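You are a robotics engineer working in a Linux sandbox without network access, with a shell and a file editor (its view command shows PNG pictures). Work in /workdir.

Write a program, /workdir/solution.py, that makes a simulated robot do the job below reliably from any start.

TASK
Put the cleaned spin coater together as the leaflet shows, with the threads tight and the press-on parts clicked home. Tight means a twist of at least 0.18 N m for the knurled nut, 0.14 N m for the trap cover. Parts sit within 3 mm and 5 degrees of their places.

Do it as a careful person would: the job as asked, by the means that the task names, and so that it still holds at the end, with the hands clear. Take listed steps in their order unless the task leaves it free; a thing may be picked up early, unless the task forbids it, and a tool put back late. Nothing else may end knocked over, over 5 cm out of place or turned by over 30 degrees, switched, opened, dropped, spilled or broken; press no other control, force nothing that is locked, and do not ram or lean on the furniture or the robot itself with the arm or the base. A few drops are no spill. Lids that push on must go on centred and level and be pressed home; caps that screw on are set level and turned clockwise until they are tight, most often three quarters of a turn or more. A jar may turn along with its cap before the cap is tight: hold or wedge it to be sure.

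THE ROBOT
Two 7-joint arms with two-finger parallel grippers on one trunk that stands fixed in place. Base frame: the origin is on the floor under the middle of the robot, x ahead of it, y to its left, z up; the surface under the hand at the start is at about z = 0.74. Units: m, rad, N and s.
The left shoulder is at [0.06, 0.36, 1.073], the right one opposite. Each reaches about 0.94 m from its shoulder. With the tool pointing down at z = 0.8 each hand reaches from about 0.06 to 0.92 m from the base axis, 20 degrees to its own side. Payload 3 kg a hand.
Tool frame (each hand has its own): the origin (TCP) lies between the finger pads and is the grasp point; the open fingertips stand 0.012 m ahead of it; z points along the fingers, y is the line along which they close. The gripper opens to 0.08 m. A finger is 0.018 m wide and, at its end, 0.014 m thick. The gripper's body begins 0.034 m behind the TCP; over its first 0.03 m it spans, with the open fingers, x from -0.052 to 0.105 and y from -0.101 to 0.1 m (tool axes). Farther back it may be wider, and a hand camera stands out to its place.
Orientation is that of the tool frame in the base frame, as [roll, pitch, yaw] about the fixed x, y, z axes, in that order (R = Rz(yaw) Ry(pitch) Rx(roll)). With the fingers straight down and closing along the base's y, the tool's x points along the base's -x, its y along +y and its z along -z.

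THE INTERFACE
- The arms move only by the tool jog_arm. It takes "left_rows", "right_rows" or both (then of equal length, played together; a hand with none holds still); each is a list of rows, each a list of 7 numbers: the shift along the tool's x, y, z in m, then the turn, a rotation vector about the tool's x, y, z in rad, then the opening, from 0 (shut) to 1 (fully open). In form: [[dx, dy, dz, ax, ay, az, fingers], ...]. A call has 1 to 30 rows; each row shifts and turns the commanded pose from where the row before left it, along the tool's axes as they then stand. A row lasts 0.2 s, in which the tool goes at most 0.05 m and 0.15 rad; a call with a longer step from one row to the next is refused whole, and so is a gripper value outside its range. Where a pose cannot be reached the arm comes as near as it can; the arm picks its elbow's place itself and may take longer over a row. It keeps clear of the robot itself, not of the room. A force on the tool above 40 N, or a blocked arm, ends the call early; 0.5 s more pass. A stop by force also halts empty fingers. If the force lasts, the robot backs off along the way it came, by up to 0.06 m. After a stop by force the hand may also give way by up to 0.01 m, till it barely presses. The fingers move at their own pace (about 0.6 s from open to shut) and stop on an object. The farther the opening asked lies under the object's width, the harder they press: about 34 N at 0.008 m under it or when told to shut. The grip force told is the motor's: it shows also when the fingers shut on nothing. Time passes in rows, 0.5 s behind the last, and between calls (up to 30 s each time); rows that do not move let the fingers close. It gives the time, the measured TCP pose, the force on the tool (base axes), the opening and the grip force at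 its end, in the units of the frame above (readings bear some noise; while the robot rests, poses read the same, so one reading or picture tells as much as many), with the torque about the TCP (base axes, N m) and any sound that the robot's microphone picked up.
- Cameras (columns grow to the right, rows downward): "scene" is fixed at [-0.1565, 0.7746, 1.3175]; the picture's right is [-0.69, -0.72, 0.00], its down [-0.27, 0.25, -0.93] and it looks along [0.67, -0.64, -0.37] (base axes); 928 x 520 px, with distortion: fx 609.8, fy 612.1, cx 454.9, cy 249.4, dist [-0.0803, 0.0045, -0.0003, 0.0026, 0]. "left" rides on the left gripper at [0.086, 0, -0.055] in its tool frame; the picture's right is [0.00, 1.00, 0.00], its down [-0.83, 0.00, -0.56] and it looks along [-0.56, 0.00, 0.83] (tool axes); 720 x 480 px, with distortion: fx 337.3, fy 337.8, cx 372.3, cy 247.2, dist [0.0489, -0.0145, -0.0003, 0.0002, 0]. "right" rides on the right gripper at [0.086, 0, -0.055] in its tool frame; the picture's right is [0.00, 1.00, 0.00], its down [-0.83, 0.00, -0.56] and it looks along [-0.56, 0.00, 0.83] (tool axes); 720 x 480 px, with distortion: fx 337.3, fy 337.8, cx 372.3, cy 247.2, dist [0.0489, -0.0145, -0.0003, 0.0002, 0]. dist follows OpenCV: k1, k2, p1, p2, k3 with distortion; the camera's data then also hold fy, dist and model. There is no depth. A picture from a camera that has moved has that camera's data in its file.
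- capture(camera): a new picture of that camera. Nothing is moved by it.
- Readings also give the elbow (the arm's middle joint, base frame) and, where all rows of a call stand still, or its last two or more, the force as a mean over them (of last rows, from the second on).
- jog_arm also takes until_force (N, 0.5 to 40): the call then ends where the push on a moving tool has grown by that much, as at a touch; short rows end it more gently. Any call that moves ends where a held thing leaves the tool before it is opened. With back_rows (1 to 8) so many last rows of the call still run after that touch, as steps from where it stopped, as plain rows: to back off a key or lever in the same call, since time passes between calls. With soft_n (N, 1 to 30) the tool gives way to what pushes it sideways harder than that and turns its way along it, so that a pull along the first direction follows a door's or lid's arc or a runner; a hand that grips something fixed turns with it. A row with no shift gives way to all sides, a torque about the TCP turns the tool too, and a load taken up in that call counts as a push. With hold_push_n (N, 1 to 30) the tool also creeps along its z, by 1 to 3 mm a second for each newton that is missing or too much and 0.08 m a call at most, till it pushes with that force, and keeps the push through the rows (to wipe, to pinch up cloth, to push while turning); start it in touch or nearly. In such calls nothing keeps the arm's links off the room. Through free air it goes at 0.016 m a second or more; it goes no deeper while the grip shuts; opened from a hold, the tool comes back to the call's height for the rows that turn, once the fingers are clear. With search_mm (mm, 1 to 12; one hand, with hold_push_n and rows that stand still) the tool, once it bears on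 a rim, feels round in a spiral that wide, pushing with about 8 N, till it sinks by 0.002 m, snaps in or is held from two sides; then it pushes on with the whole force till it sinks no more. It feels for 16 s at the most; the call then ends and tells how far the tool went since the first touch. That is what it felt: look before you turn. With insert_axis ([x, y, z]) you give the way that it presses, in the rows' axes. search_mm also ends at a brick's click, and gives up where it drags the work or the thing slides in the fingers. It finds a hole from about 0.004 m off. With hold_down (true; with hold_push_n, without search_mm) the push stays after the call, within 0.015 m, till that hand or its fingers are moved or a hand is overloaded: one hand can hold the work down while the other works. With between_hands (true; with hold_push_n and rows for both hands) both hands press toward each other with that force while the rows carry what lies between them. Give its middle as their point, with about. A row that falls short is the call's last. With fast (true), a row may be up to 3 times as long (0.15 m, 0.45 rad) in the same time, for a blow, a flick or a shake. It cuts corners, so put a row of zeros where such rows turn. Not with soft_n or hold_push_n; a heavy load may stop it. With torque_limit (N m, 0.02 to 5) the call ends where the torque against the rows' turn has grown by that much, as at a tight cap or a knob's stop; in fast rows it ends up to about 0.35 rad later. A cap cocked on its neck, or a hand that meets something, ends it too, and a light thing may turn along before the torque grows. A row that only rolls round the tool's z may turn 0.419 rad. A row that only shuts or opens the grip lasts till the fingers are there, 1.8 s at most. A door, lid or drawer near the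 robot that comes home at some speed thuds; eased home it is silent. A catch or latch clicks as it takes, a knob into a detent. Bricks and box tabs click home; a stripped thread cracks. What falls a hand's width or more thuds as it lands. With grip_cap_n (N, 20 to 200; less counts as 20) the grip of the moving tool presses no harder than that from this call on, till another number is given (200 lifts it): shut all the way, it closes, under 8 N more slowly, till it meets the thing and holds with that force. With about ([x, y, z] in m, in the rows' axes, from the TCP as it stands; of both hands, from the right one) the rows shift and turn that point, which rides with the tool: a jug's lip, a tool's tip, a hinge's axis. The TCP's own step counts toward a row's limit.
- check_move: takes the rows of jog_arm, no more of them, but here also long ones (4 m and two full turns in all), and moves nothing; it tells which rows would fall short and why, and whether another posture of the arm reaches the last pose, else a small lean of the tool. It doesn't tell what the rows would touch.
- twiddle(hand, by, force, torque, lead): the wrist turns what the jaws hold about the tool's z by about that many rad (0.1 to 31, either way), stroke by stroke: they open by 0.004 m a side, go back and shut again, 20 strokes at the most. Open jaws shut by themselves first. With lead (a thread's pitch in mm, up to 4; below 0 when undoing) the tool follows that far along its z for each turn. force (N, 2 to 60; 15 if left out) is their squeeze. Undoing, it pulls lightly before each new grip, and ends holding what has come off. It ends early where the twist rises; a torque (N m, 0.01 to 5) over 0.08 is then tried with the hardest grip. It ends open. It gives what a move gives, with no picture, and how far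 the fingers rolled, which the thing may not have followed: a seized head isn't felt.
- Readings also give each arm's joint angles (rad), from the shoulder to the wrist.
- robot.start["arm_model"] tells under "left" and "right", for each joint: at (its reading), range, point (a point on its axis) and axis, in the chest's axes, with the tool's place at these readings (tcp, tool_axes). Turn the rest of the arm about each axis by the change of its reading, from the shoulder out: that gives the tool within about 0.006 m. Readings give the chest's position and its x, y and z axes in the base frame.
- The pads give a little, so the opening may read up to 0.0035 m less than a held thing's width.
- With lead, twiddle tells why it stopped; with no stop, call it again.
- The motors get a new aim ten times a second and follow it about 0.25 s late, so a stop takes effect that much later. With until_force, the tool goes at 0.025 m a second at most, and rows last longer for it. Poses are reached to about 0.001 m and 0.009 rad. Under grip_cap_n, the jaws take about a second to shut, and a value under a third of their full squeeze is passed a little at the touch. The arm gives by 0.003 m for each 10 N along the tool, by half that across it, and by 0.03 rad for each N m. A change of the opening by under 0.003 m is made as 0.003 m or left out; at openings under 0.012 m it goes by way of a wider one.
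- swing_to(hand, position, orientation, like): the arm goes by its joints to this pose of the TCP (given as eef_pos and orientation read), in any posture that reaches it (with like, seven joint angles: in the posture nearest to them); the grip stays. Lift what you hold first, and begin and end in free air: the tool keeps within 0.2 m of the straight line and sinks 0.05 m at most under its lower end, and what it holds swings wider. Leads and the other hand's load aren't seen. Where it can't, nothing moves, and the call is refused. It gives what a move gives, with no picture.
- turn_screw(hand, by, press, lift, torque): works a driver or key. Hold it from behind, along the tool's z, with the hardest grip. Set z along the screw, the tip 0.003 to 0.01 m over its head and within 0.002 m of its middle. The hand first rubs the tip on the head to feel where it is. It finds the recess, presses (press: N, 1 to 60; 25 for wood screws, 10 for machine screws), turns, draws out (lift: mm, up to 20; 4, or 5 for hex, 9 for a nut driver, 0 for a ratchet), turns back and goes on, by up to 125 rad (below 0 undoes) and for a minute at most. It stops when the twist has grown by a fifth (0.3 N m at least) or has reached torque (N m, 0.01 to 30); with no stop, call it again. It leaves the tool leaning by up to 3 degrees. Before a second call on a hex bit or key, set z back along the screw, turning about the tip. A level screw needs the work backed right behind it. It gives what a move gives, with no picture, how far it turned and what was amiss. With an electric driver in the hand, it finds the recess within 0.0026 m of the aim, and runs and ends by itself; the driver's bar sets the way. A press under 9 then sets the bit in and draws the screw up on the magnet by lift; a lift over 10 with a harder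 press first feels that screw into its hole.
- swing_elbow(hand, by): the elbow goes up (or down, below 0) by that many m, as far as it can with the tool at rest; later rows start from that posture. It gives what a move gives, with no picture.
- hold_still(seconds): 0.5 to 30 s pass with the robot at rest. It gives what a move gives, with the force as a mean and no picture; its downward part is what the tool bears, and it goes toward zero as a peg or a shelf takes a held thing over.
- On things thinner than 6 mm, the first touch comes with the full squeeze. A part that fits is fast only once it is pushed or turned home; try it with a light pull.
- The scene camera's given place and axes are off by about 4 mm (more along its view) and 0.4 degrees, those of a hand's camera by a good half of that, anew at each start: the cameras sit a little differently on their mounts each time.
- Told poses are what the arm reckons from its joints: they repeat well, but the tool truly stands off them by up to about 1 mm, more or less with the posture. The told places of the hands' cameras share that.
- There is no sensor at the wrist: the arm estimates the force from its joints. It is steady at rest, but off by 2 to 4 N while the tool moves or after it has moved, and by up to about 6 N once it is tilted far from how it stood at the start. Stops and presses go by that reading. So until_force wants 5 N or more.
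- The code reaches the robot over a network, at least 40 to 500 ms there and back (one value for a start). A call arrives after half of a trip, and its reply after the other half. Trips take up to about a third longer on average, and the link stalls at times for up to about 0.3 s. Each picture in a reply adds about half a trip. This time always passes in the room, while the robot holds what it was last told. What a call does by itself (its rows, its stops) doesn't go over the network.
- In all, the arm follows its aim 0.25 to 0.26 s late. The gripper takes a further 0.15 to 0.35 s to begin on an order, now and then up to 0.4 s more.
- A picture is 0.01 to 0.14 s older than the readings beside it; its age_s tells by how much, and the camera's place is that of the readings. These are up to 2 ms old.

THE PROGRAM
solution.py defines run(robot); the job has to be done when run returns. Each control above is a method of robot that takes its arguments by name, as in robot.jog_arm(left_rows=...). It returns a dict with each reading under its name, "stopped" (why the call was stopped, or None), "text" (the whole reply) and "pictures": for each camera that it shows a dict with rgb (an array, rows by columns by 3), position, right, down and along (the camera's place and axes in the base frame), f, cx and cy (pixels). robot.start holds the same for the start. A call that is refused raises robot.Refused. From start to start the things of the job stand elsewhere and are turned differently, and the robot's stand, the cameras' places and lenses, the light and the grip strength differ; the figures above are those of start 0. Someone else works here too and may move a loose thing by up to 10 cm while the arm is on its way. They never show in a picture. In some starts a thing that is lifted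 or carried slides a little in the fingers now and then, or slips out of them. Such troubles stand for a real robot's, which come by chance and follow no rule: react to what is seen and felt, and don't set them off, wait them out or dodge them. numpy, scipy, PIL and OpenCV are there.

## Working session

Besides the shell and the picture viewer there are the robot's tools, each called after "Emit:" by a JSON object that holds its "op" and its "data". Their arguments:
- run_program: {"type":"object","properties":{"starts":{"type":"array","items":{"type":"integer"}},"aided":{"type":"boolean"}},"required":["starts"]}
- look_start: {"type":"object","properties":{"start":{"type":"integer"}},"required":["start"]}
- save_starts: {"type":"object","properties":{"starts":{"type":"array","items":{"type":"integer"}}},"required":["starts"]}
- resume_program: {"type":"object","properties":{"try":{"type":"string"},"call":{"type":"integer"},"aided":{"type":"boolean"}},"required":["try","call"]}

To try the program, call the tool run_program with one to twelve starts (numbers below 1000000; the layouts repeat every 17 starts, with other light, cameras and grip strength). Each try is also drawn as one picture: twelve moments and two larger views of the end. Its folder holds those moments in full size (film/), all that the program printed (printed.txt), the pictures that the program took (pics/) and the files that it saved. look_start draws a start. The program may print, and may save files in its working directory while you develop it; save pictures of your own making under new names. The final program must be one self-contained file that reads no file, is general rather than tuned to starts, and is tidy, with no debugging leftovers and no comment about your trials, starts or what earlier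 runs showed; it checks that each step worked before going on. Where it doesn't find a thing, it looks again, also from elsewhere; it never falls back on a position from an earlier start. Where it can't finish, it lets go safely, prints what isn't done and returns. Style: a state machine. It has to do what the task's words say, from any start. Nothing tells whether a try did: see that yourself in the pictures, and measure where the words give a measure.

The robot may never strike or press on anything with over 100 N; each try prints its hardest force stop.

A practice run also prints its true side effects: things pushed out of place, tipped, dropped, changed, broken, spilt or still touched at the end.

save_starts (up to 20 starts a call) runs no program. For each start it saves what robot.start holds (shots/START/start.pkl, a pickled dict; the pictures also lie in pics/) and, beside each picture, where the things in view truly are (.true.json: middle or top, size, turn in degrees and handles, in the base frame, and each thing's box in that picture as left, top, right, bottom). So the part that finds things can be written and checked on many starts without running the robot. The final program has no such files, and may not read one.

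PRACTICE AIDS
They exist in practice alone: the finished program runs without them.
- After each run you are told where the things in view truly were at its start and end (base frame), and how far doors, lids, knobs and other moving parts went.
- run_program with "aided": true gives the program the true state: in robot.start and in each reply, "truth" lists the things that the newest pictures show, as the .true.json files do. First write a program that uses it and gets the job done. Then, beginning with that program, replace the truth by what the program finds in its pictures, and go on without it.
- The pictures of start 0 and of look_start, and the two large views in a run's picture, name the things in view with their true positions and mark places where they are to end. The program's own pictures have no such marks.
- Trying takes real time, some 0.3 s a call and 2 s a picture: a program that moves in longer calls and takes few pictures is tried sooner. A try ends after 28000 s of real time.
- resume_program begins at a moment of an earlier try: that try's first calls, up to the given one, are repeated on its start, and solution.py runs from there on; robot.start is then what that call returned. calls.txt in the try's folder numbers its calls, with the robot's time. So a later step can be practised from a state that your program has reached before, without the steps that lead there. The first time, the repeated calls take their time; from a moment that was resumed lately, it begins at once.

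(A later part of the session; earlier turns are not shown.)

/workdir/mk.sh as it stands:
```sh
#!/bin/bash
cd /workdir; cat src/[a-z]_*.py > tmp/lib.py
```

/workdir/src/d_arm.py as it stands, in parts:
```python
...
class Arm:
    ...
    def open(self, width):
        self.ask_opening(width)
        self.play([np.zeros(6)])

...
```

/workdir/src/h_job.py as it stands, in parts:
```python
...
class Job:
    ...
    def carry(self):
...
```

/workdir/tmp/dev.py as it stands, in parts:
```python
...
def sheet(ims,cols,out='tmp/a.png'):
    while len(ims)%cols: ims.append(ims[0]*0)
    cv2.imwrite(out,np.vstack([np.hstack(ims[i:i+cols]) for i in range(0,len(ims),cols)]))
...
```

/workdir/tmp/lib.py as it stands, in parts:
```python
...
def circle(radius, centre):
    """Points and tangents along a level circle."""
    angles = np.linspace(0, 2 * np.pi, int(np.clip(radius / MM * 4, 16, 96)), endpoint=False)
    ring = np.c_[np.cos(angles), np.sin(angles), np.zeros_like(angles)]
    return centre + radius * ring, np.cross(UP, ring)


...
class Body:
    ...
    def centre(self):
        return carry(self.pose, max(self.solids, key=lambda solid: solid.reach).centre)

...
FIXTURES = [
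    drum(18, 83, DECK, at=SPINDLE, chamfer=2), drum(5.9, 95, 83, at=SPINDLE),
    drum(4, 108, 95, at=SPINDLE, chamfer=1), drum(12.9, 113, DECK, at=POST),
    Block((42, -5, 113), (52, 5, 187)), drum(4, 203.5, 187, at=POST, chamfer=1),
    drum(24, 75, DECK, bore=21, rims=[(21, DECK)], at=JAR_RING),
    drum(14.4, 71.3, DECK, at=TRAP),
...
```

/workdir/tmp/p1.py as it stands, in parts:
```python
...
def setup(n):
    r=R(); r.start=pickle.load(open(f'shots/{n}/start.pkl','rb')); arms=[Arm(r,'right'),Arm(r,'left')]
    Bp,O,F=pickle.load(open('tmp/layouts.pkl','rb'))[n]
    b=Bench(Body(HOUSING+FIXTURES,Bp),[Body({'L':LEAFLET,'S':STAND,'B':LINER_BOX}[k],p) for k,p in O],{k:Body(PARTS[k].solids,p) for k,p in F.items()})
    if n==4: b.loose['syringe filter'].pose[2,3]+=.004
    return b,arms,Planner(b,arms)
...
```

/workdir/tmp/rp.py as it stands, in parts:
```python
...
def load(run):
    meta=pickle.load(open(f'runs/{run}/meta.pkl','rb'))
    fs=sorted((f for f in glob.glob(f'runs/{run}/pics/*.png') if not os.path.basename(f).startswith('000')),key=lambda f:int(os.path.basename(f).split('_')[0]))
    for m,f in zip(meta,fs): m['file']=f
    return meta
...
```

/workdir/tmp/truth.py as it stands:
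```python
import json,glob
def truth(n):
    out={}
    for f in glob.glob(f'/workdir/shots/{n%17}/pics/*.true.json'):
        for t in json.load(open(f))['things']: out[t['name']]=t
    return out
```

```bash
cd /workdir; cat src/h_job.py
```

```text
# --------------------------------------------------------------------------------------
# The job, as a state machine
# --------------------------------------------------------------------------------------

STATIONS = [(0.34, 0.58), (0.53, 0.58), (0.72, 0.58), (0.74, 0.34), (0.72, 0.10),
            (0.53, 0.10), (0.53, 0.34), (0.34, 0.10), (0.34, 0.34)]
STATION_SHIFTS = [(0, 0), (0.04, -0.06), (-0.03, 0.06)]
TABLE_TOP = (0.1, -0.9), (1.15, 0.95)
MOST_SETBACKS = 6
SEEN = 0.38   # the support from which on a thing counts as seen


class State(Enum):
    SURVEY = auto()      # picture the table and find the base
    CALIBRATE = auto()   # learn how the cameras sit on the hands
    FIND = auto()        # find the parts that are still loose
    CHOOSE = auto()      # plan the leaflet's next step
    APPROACH = auto()    # look at the part from near
    GRASP = auto()
    CARRY = auto()       # bring it over its place and look at both
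    INSERT = auto()
    RELEASE = auto()
    INSPECT = auto()
    SCREW = auto()
    RECOVER = auto()
    FINISH = auto()
    DONE = auto()


class Job:
    """Each state is a method that does one step, checks it and returns the next state."""

    def __init__(self, robot):
        self.robot = robot
        self.arms = [Arm(robot, "left"), Arm(robot, "right")]
        self.bench = Bench()
        self.planner = Planner(self.bench, self.arms)
        self.steps = list(PARTS.values())   # what is still to be done, in the leaflet's order
        self.part = self.steps[0]           # the part in hand, or about to be
        self.awkward = set()                # parts that will be hard to get at by their turn
        self.setbacks = Counter()
        self.failed = None                  # the state in which the last setback came
        self.surveys = 0
        self.calibrated = False
        self.views = []
        self.arm = self.arms[1]             # the arm at work; the other one is parked
        self.plan = None
        self.hold = None                    # the part's pose in the tool, while it is held
        self.clarity = 0.0                  # how well a picture bore that out
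        self.way = None
        self.unscrewed = 0.0                # rad that a threaded part is still to be turned

    @property
    def held(self):
        return Body(self.part.solids, self.arm.pose @ self.hold)

    @property
    def foot(self):
        """The height of the held part's foot over the table, in mm."""
        return (self.held.pose[2, 3] - self.bench.base.pose[2, 3]) / MM

    def run(self):
        state = State.SURVEY
        while state is not State.DONE:
            try:
                state = getattr(self, state.name.lower())()
            except (Setback, self.robot.Refused) as setback:
                hopeless, self.failed = self.note(setback) > MOST_SETBACKS + 2, state
                state = State.DONE if state is State.FINISH else State.FINISH if hopeless else State.RECOVER
        left = ", ".join(part.name for part in self.steps)
        print(f"Not done: {left}." if left else "The spin coater is put together.")

    def note(self, setback):
        """Reports a setback; tells how many the present step has had."""
        print(f"{self.part.name}: {setback}")
        self.setbacks[self.part.name] += 1
        return self.setbacks[self.part.name]

    # ---- Knowing the table

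    def survey(self):
        shift = STATION_SHIFTS[self.surveys % len(STATION_SHIFTS)]
        self.surveys += 1
        self.views = []
        for arm in sorted(self.arms, key=lambda arm: arm is self.arm):
            self.park(self.take_turn(arm))
            for x, y in np.add(STATIONS, shift):
                self.planner.travel(arm, frame((x, arm.side * y, HIGH), DOWN))
                self.views.append(arm.look())
        if self.bench.base is None or self.refit_base(self.views) < SEEN:
            base = find_base(self.views, Sweep(self.views, *TABLE_TOP))
            if base is None:
                raise Setback("the base was not found")
            self.bench.base = base
        return State.FIND if self.calibrated else State.CALIBRATE

    def calibrate(self):
        bench = self.bench
        far = {arm: [view for view in self.views if view.arm is arm] for arm in self.arms}
        for arm in self.arms:
            bench.base, _ = calibrate(arm, far[arm], bench.base)
        bench.surroundings = find_surroundings(self.views, Sweep(self.views, *TABLE_TOP), bench.base)
        for arm in self.arms[::-1]:
            self.take_turn(arm)
            near = []
            for pose, posture in self.planner.lookouts(arm, carry(bench.base.pose, np.array([*POST, 255]) * MM)):
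                self.planner.travel(arm, pose, posture)
                near.append(arm.look())
            bench.base, share = calibrate(arm, far[arm] + near, bench.base)
            if share < SEEN:
                raise Setback("the base does not show where it was found")
        self.calibrated = True
        return State.FIND

    def find(self):
        bench, sweep = self.bench, Sweep(self.views, *TABLE_TOP)
        bench.surroundings = find_surroundings(self.views, sweep, bench.base)
        last, bench.loose = bench.loose, {}
        for name, body in last.items():
            body, share, _ = examine(self.views, body, bench.obstacles())
            if share > 0.35 and name != self.part.name:
                bench.loose[name] = body
        for name in last.keys() - bench.loose.keys():
            near = Sweep(self.views, last[name].centre[:2] - 0.16, last[name].centre[:2] + 0.15)
            bench.loose |= find_parts(self.views, near, [PARTS[name]], bench)
        wanted = [part for part in self.steps if part.name not in bench.mounted | bench.loose]
        if not last or self.setbacks[self.part.name] > 2:
            bench.loose |= find_parts(self.views, sweep, wanted, bench)
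        self.awkward = self.planner.awkward(self.steps)
        return State.CHOOSE

    def refit_base(self, views, hiding=()):
        """Fits the base with all that is on it to the views; tells how well they bear it out."""
        self.bench.base.pose[2, 3] = TABLE
        bodies = self.bench.assembly()
        pivot = frame(self.bench.goal(self.part)[:3, 3])
        motion, share = settle(views, bodies, hiding, freedom(2, 2, 0.5, yaw=0.5), freedom(3, 3), pivot)
        if share > SEEN:
            self.bench.base = self.bench.base.moved(motion)
        return share

    def refit(self, body, views, others, span=0.0, rise=0.0):
        """The body, which stands on something level, fitted to the views, and its support."""
        turning = lies(body) or isinstance(body.solids[0], Block)
        motion, share = settle(views, [body], others, freedom(2, 2, rise, yaw=2 * turning),
                               freedom(span, span, yaw=3 * turning) if span else None)
        return body.moved(motion), share

    # ---- Fetching a part

    def choose(self):
        if not self.steps or self.setbacks[self.part.name] >= MOST_SETBACKS and self.part in self.steps:
            return State.FINISH
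        for self.part in self.steps[1:]:
            if self.part in self.awkward and self.planner.pick_room(self.part) > COMFORTABLE:
                self.plan = self.planner.relay(self.part, self.arm)
                if self.plan:
                    return State.APPROACH
        self.part = self.steps[0]
        if self.part.name in self.bench.mounted:
            return State.SCREW
        if self.part.name not in self.bench.loose:
            raise Setback("it was not found")
        self.plan = self.planner.direct(self.part, self.arm) or self.planner.relay(self.part, self.arm)
        if self.plan is None:
            raise Setback("there is no way to take it")
        return State.APPROACH

    def approach(self):
        name, pick = self.part.name, self.plan.pick
        arm = self.take_turn(self.plan.arm)
        arm.ask_opening(self.plan.width + SLACK)
        self.planner.travel(arm, pick.poses[-1], pick.posture)
        self.views = [arm.look()]
        expected = self.bench.loose[name]
        body, share = self.refit(expected, self.views, self.bench.obstacles(name), span=8)
        if share < SEEN:
            raise Setback("it is not where it was seen")
        self.bench.loose[name] = body
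        if np.linalg.norm(body.centre - expected.centre) > 5 * MM:
            return State.CHOOSE
        pick.poses = body.pose @ inverse(expected.pose) @ pick.poses
        return State.GRASP

    def grasp(self):
        arm, name, tool = self.arm, self.part.name, self.plan.pick.poses[0]
        others = self.bench.obstacles(name)
        arm.move(back(tool, 0.03), step=0.02)
        arm.feel((tool - arm.pose)[:3, 3])
        if np.linalg.norm((tool - arm.pose)[:3, 3]) > 3.5 * MM:
            raise Setback("something is in the fingers' way")
        self.views.append(arm.look())
        body, share = self.refit(self.bench.loose[name], self.views, others, rise=0.7)
        if min(share, support(sights_of(self.views[-1:], [body], others))) < SEEN - 0.1:
            raise Setback("it does not lie between the fingers")
        self.bench.loose[name] = body
        arm.shut()
        if not arm.grips(self.plan.width):
            raise Setback("the fingers did not close on it")
        body, self.clarity = self.refit(body, [arm.look()], others, span=2)
        self.hold = inverse(arm.pose) @ (squared(body.pose) if lies(body) else body.pose)
        arm.move(shifted(arm.pose, 0.06 * UP), step=0.02)
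        return State.CARRY

    def carry(self):
        arm, part, bench = self.arm, self.part, self.bench
        if not arm.grips(self.plan.width):
            raise Setback("it has slipped out")
        self.way = self.planner.placing(arm, part, self.hold, self.plan.width, self.plan.target)
        if self.way is None:
            raise Setback("there is no way to put it in as it is held")
        self.planner.travel(arm, self.way.poses[-1], self.way.posture,
                            Body(part.solids, self.hold).skin, part.name)
        view = arm.look()
        if self.has_slid(view):
            return State.CARRY
        if self.plan.target.final:
            if self.refit_base([view], [self.held]) < SEEN:
                raise Setback("the base does not show where it was")
            if part.host:
                host, share = self.refit(bench.on_base(part.host), [view],
                                         [self.held, *bench.assembly(part.host)], span=2)
                if share > SEEN:
                    bench.mounted[part.host] = inverse(bench.base.pose) @ host.pose
        return State.INSERT

    def has_slid(self, view):
        """Whether the part lies otherwise in the fingers than before; if so, measures it anew."""
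        motion, share = settle([view], [self.held], [], freedom(y=1, z=1), pivot=view.tool)
        drift = np.linalg.norm(self.held.moved(motion).centre - self.held.centre)
        if drift < 0.8 * MM and share > 0.6 * self.clarity:
            return False
        motion, self.clarity = settle([view], [self.held], [], freedom(1, 0.5, 2, pitch=2),
                                      freedom(x=3, z=10, pitch=12), view.tool)
        self.hold = inverse(view.tool) @ motion @ view.tool @ self.hold
        return True

    # ---- Putting it in its place

    def insert(self):
        arm, part, target = self.arm, self.part, self.plan.target
        goal = self.way.poses[0] @ self.hold
        if target.final:
            home = self.bench.goal(part)
            goal = upright(*home[:3, 3], heading(home if part.offsets else goal))
        tool = goal @ inverse(self.hold)
        arm.move(self.way.poses[1], shifted(tool, (target.depth + 0.025) * UP), step=0.02)
        for height in (0.012, 0.004):
            arm.move(shifted(arm.pose, (goal - self.held.pose)[:3, 3] + (target.depth + height) * UP))
        if not target.final:
            arm.feel(-0.016 * UP)
            return State.RELEASE
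        arm.heard = ""
        for attempt in range(4):
            if attempt > (self.foot < part.mouth - 15):
                arm.search(10)
            arm.feel((part.rests - 7 - self.foot) * MM * UP, 14 if attempt else 8, step=2.5 * MM)
            if not arm.grips(self.plan.width):
                raise Setback("it has slipped out")
            if self.foot < part.rests + 1.7 and (not part.clicks or self.press_home()):
                aside = (self.bench.base.pose @ part.home - self.held.pose)[:3, 3] * (1, 1, 0)
                if part.host and np.linalg.norm(aside) > 1.2 * MM:
                    arm.feel(aside, step=MM)
                return State.RELEASE
        raise Setback("it does not go in")

    def press_home(self):
        """Presses, and then harder, till the part is heard to click."""
        for force in (22, 29):
            if "snap" not in self.arm.heard:
                self.arm.feel((self.part.seat - 12 - self.foot) * MM * UP, force, step=1.2 * MM)
        return "snap" in self.arm.heard and self.foot < self.part.seat + 2

    def release(self):
        arm = self.arm
        self.bench.loose[self.part.name] = self.held
        self.hold = None
        arm.open(self.plan.width + RELEASE)
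        arm.move(back(arm.pose, 0.045), step=0.02)
        return State.INSPECT

    def inspect(self):
        arm, part, bench = self.arm, self.part, self.bench
        left = bench.loose[part.name]
        if not self.plan.target.final:
            bench.loose[part.name] = left.moved(frame((TABLE - left.skin[:, 2].min()) * UP))
            self.awkward.discard(part)
            return State.CHOOSE
        height = TABLE + (part.rests if part.pitch else part.seat) * MM
        left, views = Body(part.solids, upright(*left.pose[:2, 3], height, heading(left.pose))), []
        for lookout in [None, *self.planner.lookouts(arm, left.centre + 0.11 * UP)[:3]]:
            if lookout:
                self.planner.travel(arm, *lookout)
            views.append(arm.look())
            self.refit_base(views, [left])
            body, share = self.refit(left, views[-2:], bench.assembly(), span=5 if lookout else 3)
            off = np.linalg.norm((body.pose - bench.base.pose @ part.home)[:2, 3])
            if share > SEEN and off < 3 * MM:
                break
        if share < SEEN:
            raise Setback("it does not show in its place")
        if off > 3 * MM and not part.clicks and self.setbacks[part.name] < 2:
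            self.note("it sits off its place")
            bench.loose[part.name] = body
            return State.CHOOSE
        del bench.loose[part.name]
        bench.mounted[part.name] = inverse(bench.base.pose) @ body.pose
        if part.pitch:
            self.unscrewed = 2 * np.pi * (part.rests - part.seat) / part.pitch
        else:
            self.steps.pop(0)
        return State.CHOOSE

    def screw(self):
        part, bench = self.part, self.bench
        offers = [(*strokes, arm) for arm in self.arms
                  if (strokes := self.planner.strokes(arm, part, bench.goal(part)))]
        if not offers:
            raise Setback("there is no room to turn it")
        first, posture, longest, arm = max(offers, key=lambda offer: offer[2] + 0.5 * (offer[3] is self.arm))
        self.take_turn(arm).ask_opening(part.width * MM + SLACK)
        self.planner.travel(arm, back(first, STANDOFF), posture)
        if self.refit_base([arm.look()]) < SEEN:
            raise Setback("the base does not show where it was")
        self.unscrewed = max(self.unscrewed, 0)
        first[:3, 3] = bench.goal(part)[:3, 3] + part.grips[0] * MM * UP
        stops = 0
        while stops < (2 if self.unscrewed < 1 else 4):
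            if self.unscrewed < -8:
                raise Setback("it does not get tight")
            stops = stops + 1 if self.stroke(first, longest) else stops * (self.unscrewed < 0)
        if self.unscrewed > 5:
            raise Setback("it binds before it is down")
        arm.move(back(arm.pose, 0.045), step=0.02)
        bench.mounted[part.name][2, 3] = part.home[2, 3]
        self.steps.pop(0)
        return State.CHOOSE

    def stroke(self, first, longest):
        """Takes the threaded part anew and turns it on, slowly near the end; tells whether it stopped.

        The twist asked for is well over the one needed, for its reading is rough. It is
        lowered where the count of turns shows that the fingers slip.
        """
        arm, part = self.arm, self.part
        tool = shifted(first, max(self.unscrewed, 0) / (2 * np.pi) * part.pitch * MM * UP)
        if arm.pose[2, 3] > tool[2, 3] + 0.01:
            arm.move(back(tool, 0.03), step=0.02)
            arm.feel((tool - arm.pose)[:3, 3])
        arm.move(tool)
        arm.shut()
        if not arm.grips(part.width * MM):
            raise Setback("the fingers did not close on it")
        angle, pace = (self.unscrewed - 2, 0.4) if self.unscrewed > 3 else (max(self.unscrewed, 0) + 0.7, 0.06)
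        limit = float(np.interp(self.unscrewed, (-5, -2), (part.tight + 0.08, 0.4)))
        stopped, turned = arm.roll(min(angle, longest, 30 * pace), pace, torque_limit=limit)
        self.unscrewed -= turned
        arm.open(part.width * MM + SLACK)
        arm.roll(-max(turned, 0.01))
        return bool(stopped)

    # ---- Setbacks, and the end

    def recover(self):
        arm, failures = self.arm, self.setbacks[self.part.name]
        if self.hold is not None and arm.grips(self.plan.width):
            if self.plan.target.final and failures % 3 == 0:
                spot = self.bench.loose[self.part.name].pose
                self.plan.target = Target([spot @ spin for spin in spins_of(self.part)])
            if self.failed is State.INSERT:
                arm.nudge(shifted(arm.pose, max(self.part.mouth + 30 - self.foot, 10) * MM * UP))
            return State.CARRY
        self.let_go()
        if failures >= MOST_SETBACKS:
            return State.FINISH
        return State.INSPECT if self.failed is State.RELEASE else State.SURVEY

    def finish(self):
        if self.hold is not None:
            self.arm.feel((TABLE - 5 * MM - self.held.skin[:, 2].min()) * UP)
            self.let_go()
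        self.park(self.arm)
        return State.DONE

    def let_go(self):
        """Opens the fingers and draws them out from among things."""
        arm, self.hold = self.arm, None
        if arm.asked == 0:
            arm.open(arm.opening + SLACK)
        if arm.pose[2, 3] < HIGH - 0.04:
            arm.nudge(back(arm.pose, 0.04))

    def take_turn(self, arm):
        """Makes this the arm at work, with the other one out of its way."""
        if arm is not self.arm:
            self.park(self.arm)
            self.arm = arm
        return arm

    def park(self, arm):
        if np.abs(arm.pose - park_pose(arm.side)).max() > 0.02:
            self.planner.travel(arm, park_pose(arm.side))
        arm.open(FULL_OPENING)


def run(robot):
    Job(robot).run()
```

```bash
cd /workdir; cat tmp/p1.py; cat tmp/rp.py; cat tmp/m1.py; cat devsrc/log.py; cat tmp/ed.py; ls runs
```

```text
from dev import *
import sys
class R: pass
def setup(n):
    r=R(); r.start=pickle.load(open(f'shots/{n}/start.pkl','rb')); arms=[Arm(r,'right'),Arm(r,'left')]
    Bp,O,F=pickle.load(open('tmp/layouts.pkl','rb'))[n]
    b=Bench(Body(HOUSING+FIXTURES,Bp),[Body({'L':LEAFLET,'S':STAND,'B':LINER_BOX}[k],p) for k,p in O],{k:Body(PARTS[k].solids,p) for k,p in F.items()})
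    if n==4: b.loose['syringe filter'].pose[2,3]+=.004
    return b,arms,Planner(b,arms)
if __name__=='__main__':
  for n in (map(int,sys.argv[1:]) if sys.argv[1:] else sorted(pickle.load(open('tmp/layouts.pkl','rb')))):
    b,arms,pl=setup(n); act=None; t=time.time(); aw=pl.awkward(list(PARTS.values())); out=['AWK%s'%[(p.name,round(pl.pick_room(p)*1e3,1)) for p in aw],'%.0fs'%(time.time()-t)]
    for k,part in PARTS.items():
        while k in b.loose:
            g=b.goal(part); t1=time.time(); p=pl.direct(part,act) or pl.relay(part,act); s=k.split()[-1][:4]+k[0]*('chuck' in k); t1=time.time()-t1
            if p is None: out.append(s+':NONE'+'<%.0fs>'%t1)
            else:
                act=p.arm; tool=p.pick.poses[0]; pose=b.loose[k].pose; pose=squared(pose) if lies(b.loose[k]) else pose
                hold=inverse(tool)@pose; w=pl.placing(act,part,hold,p.width,p.target); tl=round(np.degrees(np.arcsin(tool[2,0])))
                x='%s%s'%(act.hand[0].upper(),('%+d'%tl if tl else '')+('w' if p.width<.005 else ''))
                if min(p.pick.room,w.room if w else 0)<.0069: x+='(%.0f,%.0f)'%(p.pick.room*1e3,w.room*1e3 if w else -1)
                if part.pitch: x+=str([round(float(q[2]),1) if q else 0 for q in (pl.strokes(a,part,g) for a in arms)])
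                if 'resist' in k and w: x+='u%d'%np.degrees(np.arctan2(w.poses[0][2,0],-w.poses[0][2,2]))
                if t1>5: x+='<%.0fs>'%t1
                if len(x)>1: out.append(s+':'+x)
                if not p.target.final:
                    b.loose[k]=Body(part.solids,w.poses[0]@hold); out.append(s+'->%s'%b.loose[k].centre[:2]); continue
            del b.loose[k]
        b.mounted[k]=part.home
    print(n,'%.0fs'%(time.time()-t),' '.join(out),flush=True)
from dev import *
def load(run):
    meta=pickle.load(open(f'runs/{run}/meta.pkl','rb'))
    fs=sorted((f for f in glob.glob(f'runs/{run}/pics/*.png') if not os.path.basename(f).startswith('000')),key=lambda f:int(os.path.basename(f).split('_')[0]))
    for m,f in zip(meta,fs): m['file']=f
    return meta
def view(m,mount=None):
    p=json.load(open(m['file'][:-4]+'.json')); p['rgb']=cv2.imread(m['file'])[:,:,::-1]
    a=FA(); a.mount=m['mount'] if mount is None else mount; a.opening=m['opening']; a.pose=m['tool']; v=View(p,a); v.name=os.path.basename(m['file']); return v
def bench(m):
    return Bench(Body(HOUSING+FIXTURES,m['base']),[Body({'L':LEAFLET,'S':STAND,'B':LINER_BOX}[k],p) for k,p in m.get('surr',[])],{k:Body(PARTS[k].solids,p) for k,p in m['loose'].items()},dict(m['mounted']))
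def dd(motion,pivot):
    d=inverse(pivot)@motion@pivot; return np.r_[d[:3,3]*1e3,np.degrees(turn_vector(d[:3,:3]))].round(1)
import os,sys,resource; os.chdir('/workdir')
from rp import *
rss=lambda s:print(s,resource.getrusage(0).ru_maxrss//1024,'%.0fs'%time.process_time(),flush=True)
M=load(sys.argv[1]); rss('base'); mt={m['hand']:m['mount'] for m in M[:32]}
vs=[view(m,mt[m['hand']]) for m in M[:18]]; rss('views'); b=bench(M[28]); ref=b.loose; b.loose={}
sw=Sweep(vs,*TABLE_TOP); rss('sweep'); B=find_base(vs,sw); rss('base'); print((B.pose-b.base.pose)[:2,3]*1e3)
sw=None; sw=Sweep(vs,*TABLE_TOP); b.surroundings=find_surroundings(vs,sw,b.base); rss('surr')
f=find_parts(vs,sw,list(PARTS.values()),b); rss('parts'); print(len(b.surroundings),len(f),np.array([np.linalg.norm(f[k].centre-ref[k].centre)*1e3 for k in f]).round(1))


# ================= DEV ONLY =================
import time as _time, pickle as _pickle, traceback as _tb, sys as _sys, copy as _copy
np.set_printoptions(suppress=True, precision=1, linewidth=200)
_J = {}
def _L(*a):
    with open('log.txt', 'a') as f: print(*a, file=f)
def _clock():
    return max(a.reading.get('clock', 0) for a in _J['j'].arms)
_settle = settle
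def settle(views, bodies, others, spreads, spans=None, pivot=None):
    m, s = _settle(views, bodies, others, spreads, spans, pivot)
    who = _sys._getframe(1).f_code.co_name
    if who != 'examine':
        p = frame(bodies[0].centre) if pivot is None else pivot
        d = inverse(p) @ m @ p
        n = sum(len(x.points) for x in sights_of(views, [b.moved(m) for b in bodies], others))
        _L('    fit', who, 'd', d[:3, 3] * 1e3, 'deg', np.degrees(turn_vector(d[:3, :3])), 'sup %.2f n %d' % (s, n))
    return m, s
_play = Arm.play
def _p(self, rows, **o):
    r = _play(self, rows, **o); j = _J['j']; _J['calls'] = _J.get('calls', 0) + (len(rows) + 29) // 30
    if o or r or self.reading.get('heard'):
        extra = ''
        if j.hold is not None and j.bench.base is not None:
            extra = 'foot %.1f off %s' % (j.foot, ((j.held.pose - j.bench.goal(j.part))[:2, 3] * 1e3))
        _L('    play', {k: v for k, v in o.items() if k != 'insert_axis'}, len(rows), extra, 'F', self.told('ft_force'), 'Mz %.2f' % self.told('torque')[2],
           'op %.1f' % (self.opening * 1e3), self.reading.get('heard') or '', (r or '')[:90].replace('stopped in ', '').replace('the force on the tool changed by as much as was asked', 'TOUCH'), '%.1f' % j.unscrewed if 'torque_limit' in o else '')
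    return r
Arm.play = _p
_check = Arm.check
def _c(self, stopped, goal):
    e = np.linalg.norm((self.pose - goal)[:3, 3]); a = np.linalg.norm(turn_vector(self.pose[:3, :3].T @ goal[:3, :3]))
    if e > .003 or a > .02: _L('    MOVE ERR %.1f mm %.0f mrad' % (e * 1e3, a * 1e3), _sys._getframe(1).f_code.co_name, self.told('joint angles'), self.reading['text'][:400].replace('\n', ' ') if e > .008 else '')
    _check(self, stopped, goal)
Arm.check = _c
_swing = Arm.swing
def _sw(self, goal, posture, halvings=3):
    t = _clock(); q = self.told('joint angles'); _J['calls'] = _J.get('calls', 0) + 1
    try: _swing(self, goal, posture, halvings)
    finally:
        d = np.abs(self.told('joint angles') - posture).max()
        if d > .3 or halvings < 3 or self.reading.get('heard'): _L('    swing', halvings, 'dt %.1f dq %.1f off %.2f' % (_clock() - t, np.abs(q - posture).max(), d), q, self.told('joint angles'), posture, self.reading.get('heard') or '')
Arm.swing = _sw
_nt = Job.note
def _n2(self, s):
    _L('  !!NOTE', self.part.name if self.steps else '', _J['state'], s); return _nt(self, s)
Job.note = _n2
_look = Arm.look
def _lk(self):
    v = _look(self); j = _J['j']; _J['pics'] = _J.get('pics', 0) + 1; _J['calls'] = _J.get('calls', 0) + 1
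    _J.setdefault('meta', []).append(dict(n=_J['pics'], state=_J['state'], part=j.part.name if j.steps else None, tool=self.pose, opening=self.opening, hand=self.hand, mount=self.mount.copy(),
        hold=j.hold, base=j.bench.base and j.bench.base.pose, mounted=_copy.deepcopy(j.bench.mounted), loose={k: b.pose for k, b in j.bench.loose.items()}, truth=self.reading.get('truth'), surr=[({id(LEAFLET): 'L', id(STAND): 'S', id(LINER_BOX): 'B'}[id(b.solids)], b.pose) for b in j.bench.surroundings]))
    tr = self.reading.get('truth')
    if tr and j.steps and _J['state'] not in ('survey', 'calibrate'):
        tr = tr['things'] if isinstance(tr, dict) else tr
        t = [x for x in tr if x['name'] == {'lid': 'coater lid'}.get(j.part.name, j.part.name)]
        if t and j.hold is not None:
            sk = j.held; c = carry(sk.pose, (lambda q: (q.min(0) + q.max(0)) / 2)(Body(sk.solids, np.eye(4)).skin))
            _L('    truth-held', (np.array(t[0]['centre']) - c) * 1e3, 'tilt', t[0].get('tilt'))
    return v
Arm.look = _lk
def _wrap(name):
    f = getattr(Job, name)
    def g(self):
        _J['j'] = self; _J['state'] = name; t = _time.time()
        _L('%s %s t=%.0f call=%d pic=%d' % (name.upper(), self.part.name if self.steps else '', _clock(), _J.get('calls', 0), _J.get('pics', 0)))
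        try: r = f(self)
        except (Setback, self.robot.Refused) as e: raise
        except Exception: _L(_tb.format_exc()); _pickle.dump(_J.get('meta'), open('meta.pkl', 'wb')); raise
        if name == 'choose' and r is State.APPROACH:
            p = self.plan; _L('    plan', p.arm.hand, 'tilt %.0f' % np.degrees(np.arcsin(p.pick.poses[0][2, 0])), 'room %.1f' % (p.pick.room * 1e3), self.part.name, 'final', p.target.final, 'q', p.pick.posture, 'cpu %.0f' % (_time.time() - t))
        if name == 'grasp': _L('    hold', self.hold[:3, 3] * 1e3, 'op %.1f' % (self.arm.opening * 1e3), 'gf', self.arm.told('gripper_force'))
        if name == 'carry': _L('    room %.1f' % (self.way.room * 1e3), 'q', self.arm.told('joint angles'), 'planned', self.way.posture)
        if name == 'inspect' and self.bench.mounted:
            k = list(self.bench.mounted)[-1]; _L('    mounted', k, (self.bench.mounted[k] - PARTS[k].home)[:3, 3] * 1e3, '%.1f' % np.degrees(heading(self.bench.mounted[k])) if PARTS[k].offsets else '')
        if name == 'calibrate':
            for a in self.arms: _L('    mount', a.hand, a.mount[:3, 3] * 1e3, turn_vector(a.mount[:3, :3]) * 1e3)
        if name == 'find':
            import resource; _L('    rss', resource.getrusage(0).ru_maxrss // 1024, 'cpu %.0f' % _time.process_time())
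            _L('    missing', [p.name for p in self.steps if p.name not in self.bench.loose], 'awkward', [p.name for p in self.awkward], len(self.bench.surroundings), 'base', self.bench.base.pose[:3, 3] * 1e3, '%.1f' % np.degrees(heading(self.bench.base.pose)))
        if name in ('finish', 'recover', 'choose'): _pickle.dump(_J.get('meta'), open('meta.pkl', 'wb'))
        return r
    setattr(Job, name, g)
for _s in State:
    if _s is not State.DONE: _wrap(_s.name.lower())
import glob
def F(c): return glob.glob(f'/workdir/src/{c}_*.py')[0] if len(c)==1 else c
def sub(c, old, new, n=1):
    p=F(c); s=open(p).read(); assert s.count(old)==n,(p,old,s.count(old)); open(p,'w').write(s.replace(old,new))
def between(c, a, b, new):
    p=F(c); s=open(p).read(); assert s.count(a)==1,(p,a,s.count(a)); i=s.index(a); j=s.index(b,i) if b else len(s); open(p,'w').write(s[:i]+new+s[j:])
002_start1
003_start9
004_start9
005_start9
006_start9
007_start17
007_start18
007_start20
007_start21
007_start23
007_start25
007_start27
007_start29
007_start30
007_start32
008_start9
009_start9
010_start9
011_start9
012_start9
013_start9
014_start1
014_start8
015_start13
015_start8
016_start13
017_start34
017_start36
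017_start39
017_start41
018_start51
018_start52
018_start55
018_start57
018_start60
018_start61
018_start62
018_start63
018_start65
018_start67
019_start51
019_start52
019_start55
019_start57
019_start61
019_start62
019_start63
019_start67
```

```bash
cd /workdir; ./mk.sh; cat tmp/dev.py; cd tmp; (time python p1.py 0 1 3 4 6) > p1a.txt 2>&1 & cd /workdir/tmp; (time python p1.py 8 10 12 13 15) > p1b.txt 2>&1; wait; cat p1a.txt p1b.txt
```

```text
from lib import *
import lib,json,glob,os,time,pickle
from truth import truth
np.set_printoptions(suppress=True,precision=2,linewidth=170)
T=.74
_ax=np.array([[0,1,0],[-.827,0,-.562],[-.562,0,.827]]).T
NOM=frame((.086,0,-.055),Rotation.from_matrix(_ax).as_matrix())
class FA:
    def __init__(s,x=np.zeros(6)): s.mount=frame(x[:3],turn(x[3:])); s.opening=.08
A9={"left":FA(np.array([-.16,-.3,-3.35,.8,1.2,-4.6])/1000),"right":FA(np.array([-0.76,2.07,-2.22,-3.33,2.04,-0.17])/1000)}
def V(f,arms=A9,op=.08):
    if ':' in f: r,n=f.split(':'); f=[g for g in glob.glob(f'runs/{r}*/pics/{n}_*.png') if 'scene' not in g][0]
    p=json.load(open(f[:-4]+'.json')); p['rgb']=cv2.imread(f)[:,:,::-1]
    a=arms['left' if 'left' in f else 'right']; a.opening=op
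    a.pose=frame(p['position'],Rotation.from_matrix(np.transpose([p['right'],p['down'],p['along']])).as_matrix())@inverse(NOM)
    v=View(p,a); v.name=os.path.basename(f); return v
def crop(v,pts,size=300,text='',pad=8,mask=False):
    m=(pts.min(0)+pts.max(0))/2; hw=(pts.max(0)-pts.min(0)).max()/2+pad; S=size/2/hw
    M=np.array([[-S,0,size/2+S*m[0]],[0,-S,size/2+S*m[1]]])
    im=cv2.warpAffine(v.image.values,M,(size,size),flags=cv2.INTER_CUBIC); im=((im/np.percentile(im,99)).clip(0,1)**.6*255).astype('u1')[:,:,::-1].copy()
    for u in pts: 
        x,y=np.round(M@np.r_[u,1]).astype(int); im[max(y-1,0):max(y+1,0),max(x-1,0):max(x+1,0)]=(255,0,0) if im[min(max(y,0),size-1),min(max(x,0),size-1)].sum()>200 else (255,255,0)
    cv2.putText(im,text,(2,12),0,.45,(0,0,255),1); return im
def sheet(ims,cols,out='tmp/a.png'):
    while len(ims)%cols: ims.append(ims[0]*0)
    cv2.imwrite(out,np.vstack([np.hstack(ims[i:i+cols]) for i in range(0,len(ims),cols)]))
def lying(x,y,yaw): return upright(x,y,T+.011,yaw)@frame(rotation=turn((0,-np.pi/2,0)))@frame((0,0,-.037))
def rimfit(vb,r,h,at=(0,0),reach=1.5,free='rh'):
    """vb: list of (view, body, others). refit one rim (mm)."""
    p=np.array([r,h,*at],float); idx=['rhxy'.index(c) for c in free]
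    for it in range(4):
        A=[];b=[];w=[];n=0
        for v,body,oth in vb:
            S=Sight.__new__(Sight); S.view=v
            P0,Tn=circle(r*MM,np.array([*at,h])*MM); sh=v.shows(carry(body.pose,P0),[body,*oth])
            if sh.sum()<4: continue
            rad=np.cross(Tn,UP)[sh]; S.tangents=Tn[sh]; mk=lambda q:(rad*q[0]+np.array([q[2],q[3],q[1]]))*MM
            S.points=mk(p); d=np.linalg.norm(carry(body.pose,S.points[0])-v.eye); f,nn,ww=S.matches(body.pose,max(1.2,round(reach*(1 if it<2 else .6)*MM*337/d*4)/4))
            m=((S.trace(body.pose)[0]-f)*nn).sum(1); J=[]
            for i in idx:
                q=p.copy(); q[i]+=.05; S.points=mk(q); J.append((((S.trace(body.pose)[0]-f)*nn).sum(1)-m)/.05)
            A.append(np.transpose(J)); b.append(m); w.append(ww)
        if not A: return None
        A=np.vstack(A); b=np.concatenate(b); w0=np.concatenate(w); st=np.zeros(len(idx))
        for _ in range(8):
            W=w0**2/(1+((b+A@st)/.5)**2); st=-np.linalg.solve(A.T*W@A+.3*np.eye(len(idx)),A.T*W@b)
        p[idx]+=st
    res=b+A@st
    return p,len(b),w0.mean(),np.sqrt((res**2*w0).sum()/w0.sum()),(w0*(abs(res)<.5)).mean()
def rimlist(s):
    if not hasattr(s,'section'): return []
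    q=(s.rims[0]-s.origin)/MM; return sorted(set(zip(np.hypot(q[:,0],q[:,1]).round(2),q[:,2].round(2))))
def calib(vs,body,others,arm,spreads=(3e-3,3e-3,0,0,0,.02,3e-3,3e-3,4e-3,5e-3,5e-3,5e-3),reaches=(4,2,1.2)):
    for it in range(2):
        S=[Sight(v,body,others) for v in vs]; p=body.pose
        def place(x,s): 
            return s.view.pose@inverse(frame(x[6:9],turn(x[9:])))@inverse(s.view.pose)@nudged(p,x[:6])
        x=fit(S,place,np.array(spreads),reaches); arm.mount=arm.mount@frame(x[6:9],turn(x[9:])); body=Body(body.solids,nudged(p,x[:6]))
    return body,np.r_[arm.mount[:3,3],turn_vector(arm.mount[:3,:3])]*1e3
def survey(run,arms=None):
    arms=arms or {'left':FA(),'right':FA()}
    fs=[f for f in sorted(glob.glob(f'runs/{run}/pics/*.png')) if not os.path.basename(f).startswith('000')]
    return [V(f,arms) for f in fs[:18]],arms
def near(vs,p,k=5):
    ok=[v for v in vs if v.shows(p[None])[0]]
    return sorted(ok,key=lambda v:np.linalg.norm(v.eye-p))[:k]
S7=(17,18,20,21,23,25,27,29,30,32)
Traceback (most recent call last):
  File "/workdir/tmp/p1.py", line 12, in <module>
    b,arms,pl=setup(n); act=None; t=time.time(); aw=pl.awkward(list(PARTS.values())); out=['AWK%s'%[(p.name,round(pl.pick_room(p)*1e3,1)) for p in aw],'%.0fs'%(time.time()-t)]
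              ~~~~~^^^
  File "/workdir/tmp/p1.py", line 5, in setup
    r=R(); r.start=pickle.load(open(f'shots/{n}/start.pkl','rb')); arms=[Arm(r,'right'),Arm(r,'left')]
                               ~~~~^^^^^^^^^^^^^^^^^^^^^^^^^^^^^
FileNotFoundError: [Errno 2] No such file or directory: 'shots/0/start.pkl'

real	0m0.654s
user	0m0.475s
sys	0m0.062s
Traceback (most recent call last):
  File "/workdir/tmp/p1.py", line 12, in <module>
    b,arms,pl=setup(n); act=None; t=time.time(); aw=pl.awkward(list(PARTS.values())); out=['AWK%s'%[(p.name,round(pl.pick_room(p)*1e3,1)) for p in aw],'%.0fs'%(time.time()-t)]
              ~~~~~^^^
  File "/workdir/tmp/p1.py", line 5, in setup
    r=R(); r.start=pickle.load(open(f'shots/{n}/start.pkl','rb')); arms=[Arm(r,'right'),Arm(r,'left')]
                               ~~~~^^^^^^^^^^^^^^^^^^^^^^^^^^^^^
FileNotFoundError: [Errno 2] No such file or directory: 'shots/8/start.pkl'

real	0m0.665s
user	0m0.561s
sys	0m0.043s
```

```bash
cd /workdir; (time python tmp/p1.py 0 1 3 4 6) > tmp/p1a.txt 2>&1 & (time python tmp/p1.py 8 10 12 13 15) > tmp/p1b.txt 2>&1; wait; cat tmp/p1a.txt tmp/p1b.txt
```

```text
0 154s AWK[('dispense arm', np.float64(5.0)), ('medium chuck', 0.0)] 7s bowl:L(7,5) ring:Lw jar:R+15 cap:R+15 cove:R[2.2, 0] chucs:R-15(7,7) chucm:NONE<10s> slee:R+25(7,6) arm:NONE<120s> nut:R[4.7, 4.7] filt:R(7,6) syri:R+15u105 head:R(7,7)
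1 25s AWK[] 2s bowl:L(7,5) ring:Lw knob:L+15 jar:L+15 cap:L+15 cove:L[0, 2.0] chucs:R-15(7,7) chucm:L-15 slee:R-25(7,6) nut:L[4.7, 4.7] filt:L(7,6) syri:Lu90 head:L(7,7)
3 147s AWK[] 3s bowl:R(7,5) chucl:R+15 adap:R+35 ring:Rw knob:NONE<39s> jar:NONE<24s> elem:NONE<21s> cap:NONE<13s> cove:NONE<10s> chucs:L<6s> chucs->[ 0.56 -0.14] chucs:R+45 chucm:NONE<19s> slee:R+45 arm:R+15 nut:R+25[0, 0] filt:R(7,6) syri:Ru90 head:R+35(7,7)
4 29s AWK[] 3s bowl:L(7,5) ring:Lw jar:R+15 cap:R+15 cove:L[2.2, 0.9] chucs:L-15(7,7) chucm:R-15 slee:R+25(7,6)<6s> arm:L+15 nut:R-15[4.7, 4.7] filt:R(7,6) syri:Ru90 head:R(7,7)
6 29s AWK[] 3s bowl:L(7,5) adap:L-25(7,7) ring:L+15w knob:R-25 jar:L+45 cap:L+15 cove:L+35(7,6)[0, 2.1] chucs:R-15(7,7) chucm->[ 0.4  -0.08] chucm:L+15 slee:R-25(7,6) nut:L[4.7, 4.7] filt:L(7,6) syri:Ru90 head:R(7,7)

real	6m24.942s
user	6m21.505s
sys	0m0.371s
8 21s AWK[] 2s bowl:L(7,5) ring:L+15w jar:R+15 cap:R+15 cove:R[2.2, 1.0] chucs:R+25 chucm:L+15 slee:R-25(7,6) nut:L[4.7, 4.7] filt:L(7,6) syri:Ru90 head:R(7,7)
10 28s AWK[] 3s bowl:L(7,5) adap:L+15(5,7) ring:Lw jar:L+15 cap:R+15 cove:R[2.2, 0.9] chucs:R-15(7,7) chucm:R+15 slee:R+25(7,6)<5s> nut:L[4.7, 4.7] filt:L(7,6) syri:Lu0 syri->[ 0.38 -0.14] syri:Lu90 head:R(7,7)
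12 107s AWK[('resist syringe', np.float64(3.7))] 15s bowl:L(7,5) ring:Lw jar:L+15 cap:L+15 cove:R[2.2, 1.3] chucs:R-15(7,7) chucm:L+15 slee:R+25(7,6) nut:L[4.7, 4.7] filt:L(7,6) syri:R(3,7)u0<72s> syri->[ 0.38 -0.26] syri:Lu90 head:L(7,7)
13 21s AWK[] 2s bowl:R(7,5) adap:R+15 ring:Lw jar:R+15 cap:R+15 cove:R[2.2, 0.7] chucs:R+25 chucm:R+15 slee:R+25(7,6) nut:R[4.7, 4.7] filt:R(7,6) syri:Ru90 head:R(7,7)
15 28s AWK[] 3s bowl:L(7,5) ring:Lw jar:R+15 cap:R+15 cove:R[1.2, 2.2] chucs:R-15(7,7) chucm:R+15 slee:R+25(7,6) nut:R[4.7, 4.7] filt:L+25(7,6) syri:Lu0<5s> syri->[ 0.5  -0.14] syri:Lu90 head:L(7,7)

real	3m24.957s
user	3m21.905s
sys	0m0.526s
```

```bash
cd /workdir; cat > tmp/map.py <<'EOF'
from p1 import *
import sys
def draw(b,title):
    S=520; im=np.full((int(1.05*S*.95),int(1.5*S*.8),3),255,np.uint8)
    px=lambda p:np.c_[(0.6-p[:,1])*S,(1.15-p[:,0])*S].astype(int)
    for name,body in [('base',b.base)]+[('',x) for x in b.surroundings]+list(b.loose.items()):
        q=px(body.skin); cv2.polylines(im,[cv2.convexHull(q)],True,(0,0,0) if name else (150,150,150),1)
        if name: cv2.putText(im,name.split()[-1][:4]+name[0]*('chuck' in name),tuple(px(body.centre[None])[0]+(4,-4)),0,.4,(0,0,200),1)
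    for f in FIXTURES[:1]+FIXTURES[3:4]: cv2.circle(im,tuple(px(carry(b.base.pose,f.centre)[None])[0]),6,(255,0,0),1)
    for s in (-1,1): cv2.circle(im,tuple(px(np.array([[.06,s*.36]]))[0]),int(.8*S),(0,180,0),1)
    cv2.putText(im,title,(5,15),0,.6,(0,0,0),1); return im
sheet([draw(setup(int(n))[0],n) for n in sys.argv[1:]],2)
EOF
python tmp/map.py 0 3 6 12
```

```text
(no output)
```

View /workdir/tmp/a.png

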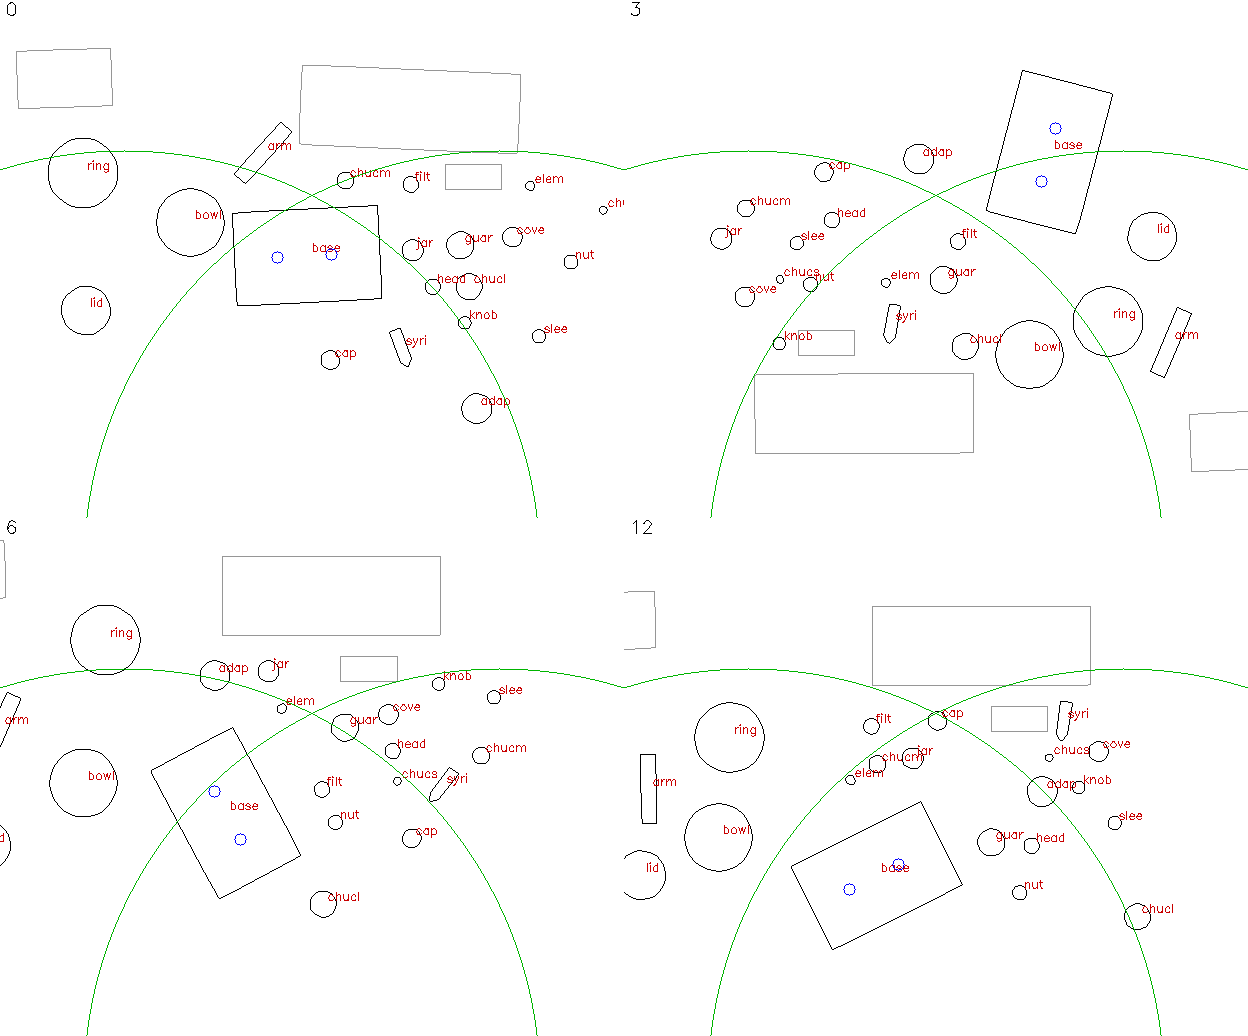

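```bash
cd /workdir; cat > tmp/mkl.py <<'EOF'
from rp import *
L=pickle.load(open('tmp/layouts.pkl','rb'))
for r in sorted(os.listdir('runs')):
    if not os.path.exists(f'runs/{r}/meta.pkl'): continue
    n=int(r.split('start')[1])%17
    M=pickle.load(open(f'runs/{r}/meta.pkl','rb'))
    m=next((m for m in M if m['state']=='approach'),None)
    print(r,n,m and (len(m['loose']),len(m.get('surr',[]))), n in L)
    if m and n not in L and len(m['loose'])==19 and m.get('surr'): L[n]=(m['base'],m['surr'],m['loose'])
pickle.dump(L,open('tmp/layouts.pkl','wb')); print(sorted(L))
EOF
python tmp/mkl.py; python - <<'EOF'
import json,glob
for n in range(17):
    for f in sorted(glob.glob(f'/workdir/shots/{n}/pics/*.true.json')):
        t=json.load(open(f)); t=t['things'] if isinstance(t,dict) else t
        b=[x for x in t if 'base' in x['name'] or x['name']=='spin coater']
        if b: print(n,{k:v for k,v in b[0].items() if k!='box'}); break
    else: print(n,None)
EOF
```

```text
014_start1 1 (19, 0) True
014_start8 8 (19, 0) True
015_start13 13 (19, 0) True
015_start8 8 (19, 0) True
017_start34 0 (19, 0) True
017_start36 2 (19, 0) False
017_start39 5 (19, 0) False
017_start41 7 (19, 0) False
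018_start65 14 (19, 3) False
019_start51 0 (18, 3) True
019_start52 1 (19, 3) True
019_start55 4 (19, 3) True
019_start57 6 (19, 3) True
019_start61 10 (19, 3) True
019_start62 11 (19, 3) False
019_start63 12 (19, 3) True
019_start67 16 (19, 3) False
[0, 1, 3, 4, 6, 8, 10, 11, 12, 13, 14, 15, 16]
0 {'name': 'coater base', 'centre': [0.66, 0.009, 0.842], 'size': [0.28, 0.18, 0.204], 'yaw': -87.0, 'tilt': 0, 'foot_top_z': [0.74, 0.943]}
1 {'name': 'coater base', 'centre': [0.486, 0.2, 0.842], 'size': [0.28, 0.18, 0.204], 'yaw': -14.0, 'tilt': 0, 'foot_top_z': [0.74, 0.943]}
2 {'name': 'coater base', 'centre': [0.597, 0.159, 0.842], 'size': [0.28, 0.18, 0.204], 'yaw': -94.0, 'tilt': 0, 'foot_top_z': [0.74, 0.943]}
3 {'name': 'coater base', 'centre': [0.856, -0.218, 0.842], 'size': [0.28, 0.18, 0.204], 'yaw': -15.0, 'tilt': 0, 'foot_top_z': [0.74, 0.943]}
4 {'name': 'coater base', 'centre': [0.585, 0.091, 0.842], 'size': [0.28, 0.18, 0.204], 'yaw': -90.0, 'tilt': 0, 'foot_top_z': [0.74, 0.943]}
5 {'name': 'coater base', 'centre': [0.538, 0.104, 0.842], 'size': [0.28, 0.18, 0.204], 'yaw': 175.0, 'tilt': 0, 'foot_top_z': [0.74, 0.943]}
6 {'name': 'coater base', 'centre': [0.584, 0.164, 0.842], 'size': [0.28, 0.18, 0.204], 'yaw': 28.0, 'tilt': 0, 'foot_top_z': [0.74, 0.943]}
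7 {'name': 'coater base', 'centre': [0.436, 0.096, 0.842], 'size': [0.28, 0.18, 0.204], 'yaw': -174.0, 'tilt': 0, 'foot_top_z': [0.74, 0.943]}
8 {'name': 'coater base', 'centre': [0.561, 0.037, 0.842], 'size': [0.28, 0.18, 0.204], 'yaw': -180.0, 'tilt': 0, 'foot_top_z': [0.74, 0.943]}
9 {'name': 'coater base', 'centre': [0.578, 0.143, 0.842], 'size': [0.28, 0.18, 0.204], 'yaw': -87.0, 'tilt': 0, 'foot_top_z': [0.74, 0.943]}
10 {'name': 'coater base', 'centre': [0.585, 0.091, 0.842], 'size': [0.28, 0.18, 0.204], 'yaw': -90.0, 'tilt': 0, 'foot_top_z': [0.74, 0.943]}
11 {'name': 'coater base', 'centre': [0.585, 0.141, 0.842], 'size': [0.28, 0.18, 0.204], 'yaw': -90.0, 'tilt': 0, 'foot_top_z': [0.74, 0.943]}
12 {'name': 'coater base', 'centre': [0.459, 0.113, 0.842], 'size': [0.28, 0.18, 0.204], 'yaw': -63.0, 'tilt': 0, 'foot_top_z': [0.74, 0.943]}
13 {'name': 'coater base', 'centre': [0.424, -0.096, 0.842], 'size': [0.28, 0.18, 0.204], 'yaw': -177.0, 'tilt': 0, 'foot_top_z': [0.74, 0.943]}
14 {'name': 'coater base', 'centre': [0.597, 0.141, 0.842], 'size': [0.28, 0.18, 0.204], 'yaw': -89.0, 'tilt': 0, 'foot_top_z': [0.74, 0.943]}
15 {'name': 'coater base', 'centre': [0.463, 0.091, 0.842], 'size': [0.28, 0.18, 0.204], 'yaw': 5.0, 'tilt': 0, 'foot_top_z': [0.74, 0.943]}
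16 {'name': 'coater base', 'centre': [0.43, 0.042, 0.842], 'size': [0.28, 0.18, 0.204], 'yaw': 15.0, 'tilt': 0, 'foot_top_z': [0.74, 0.943]}
```

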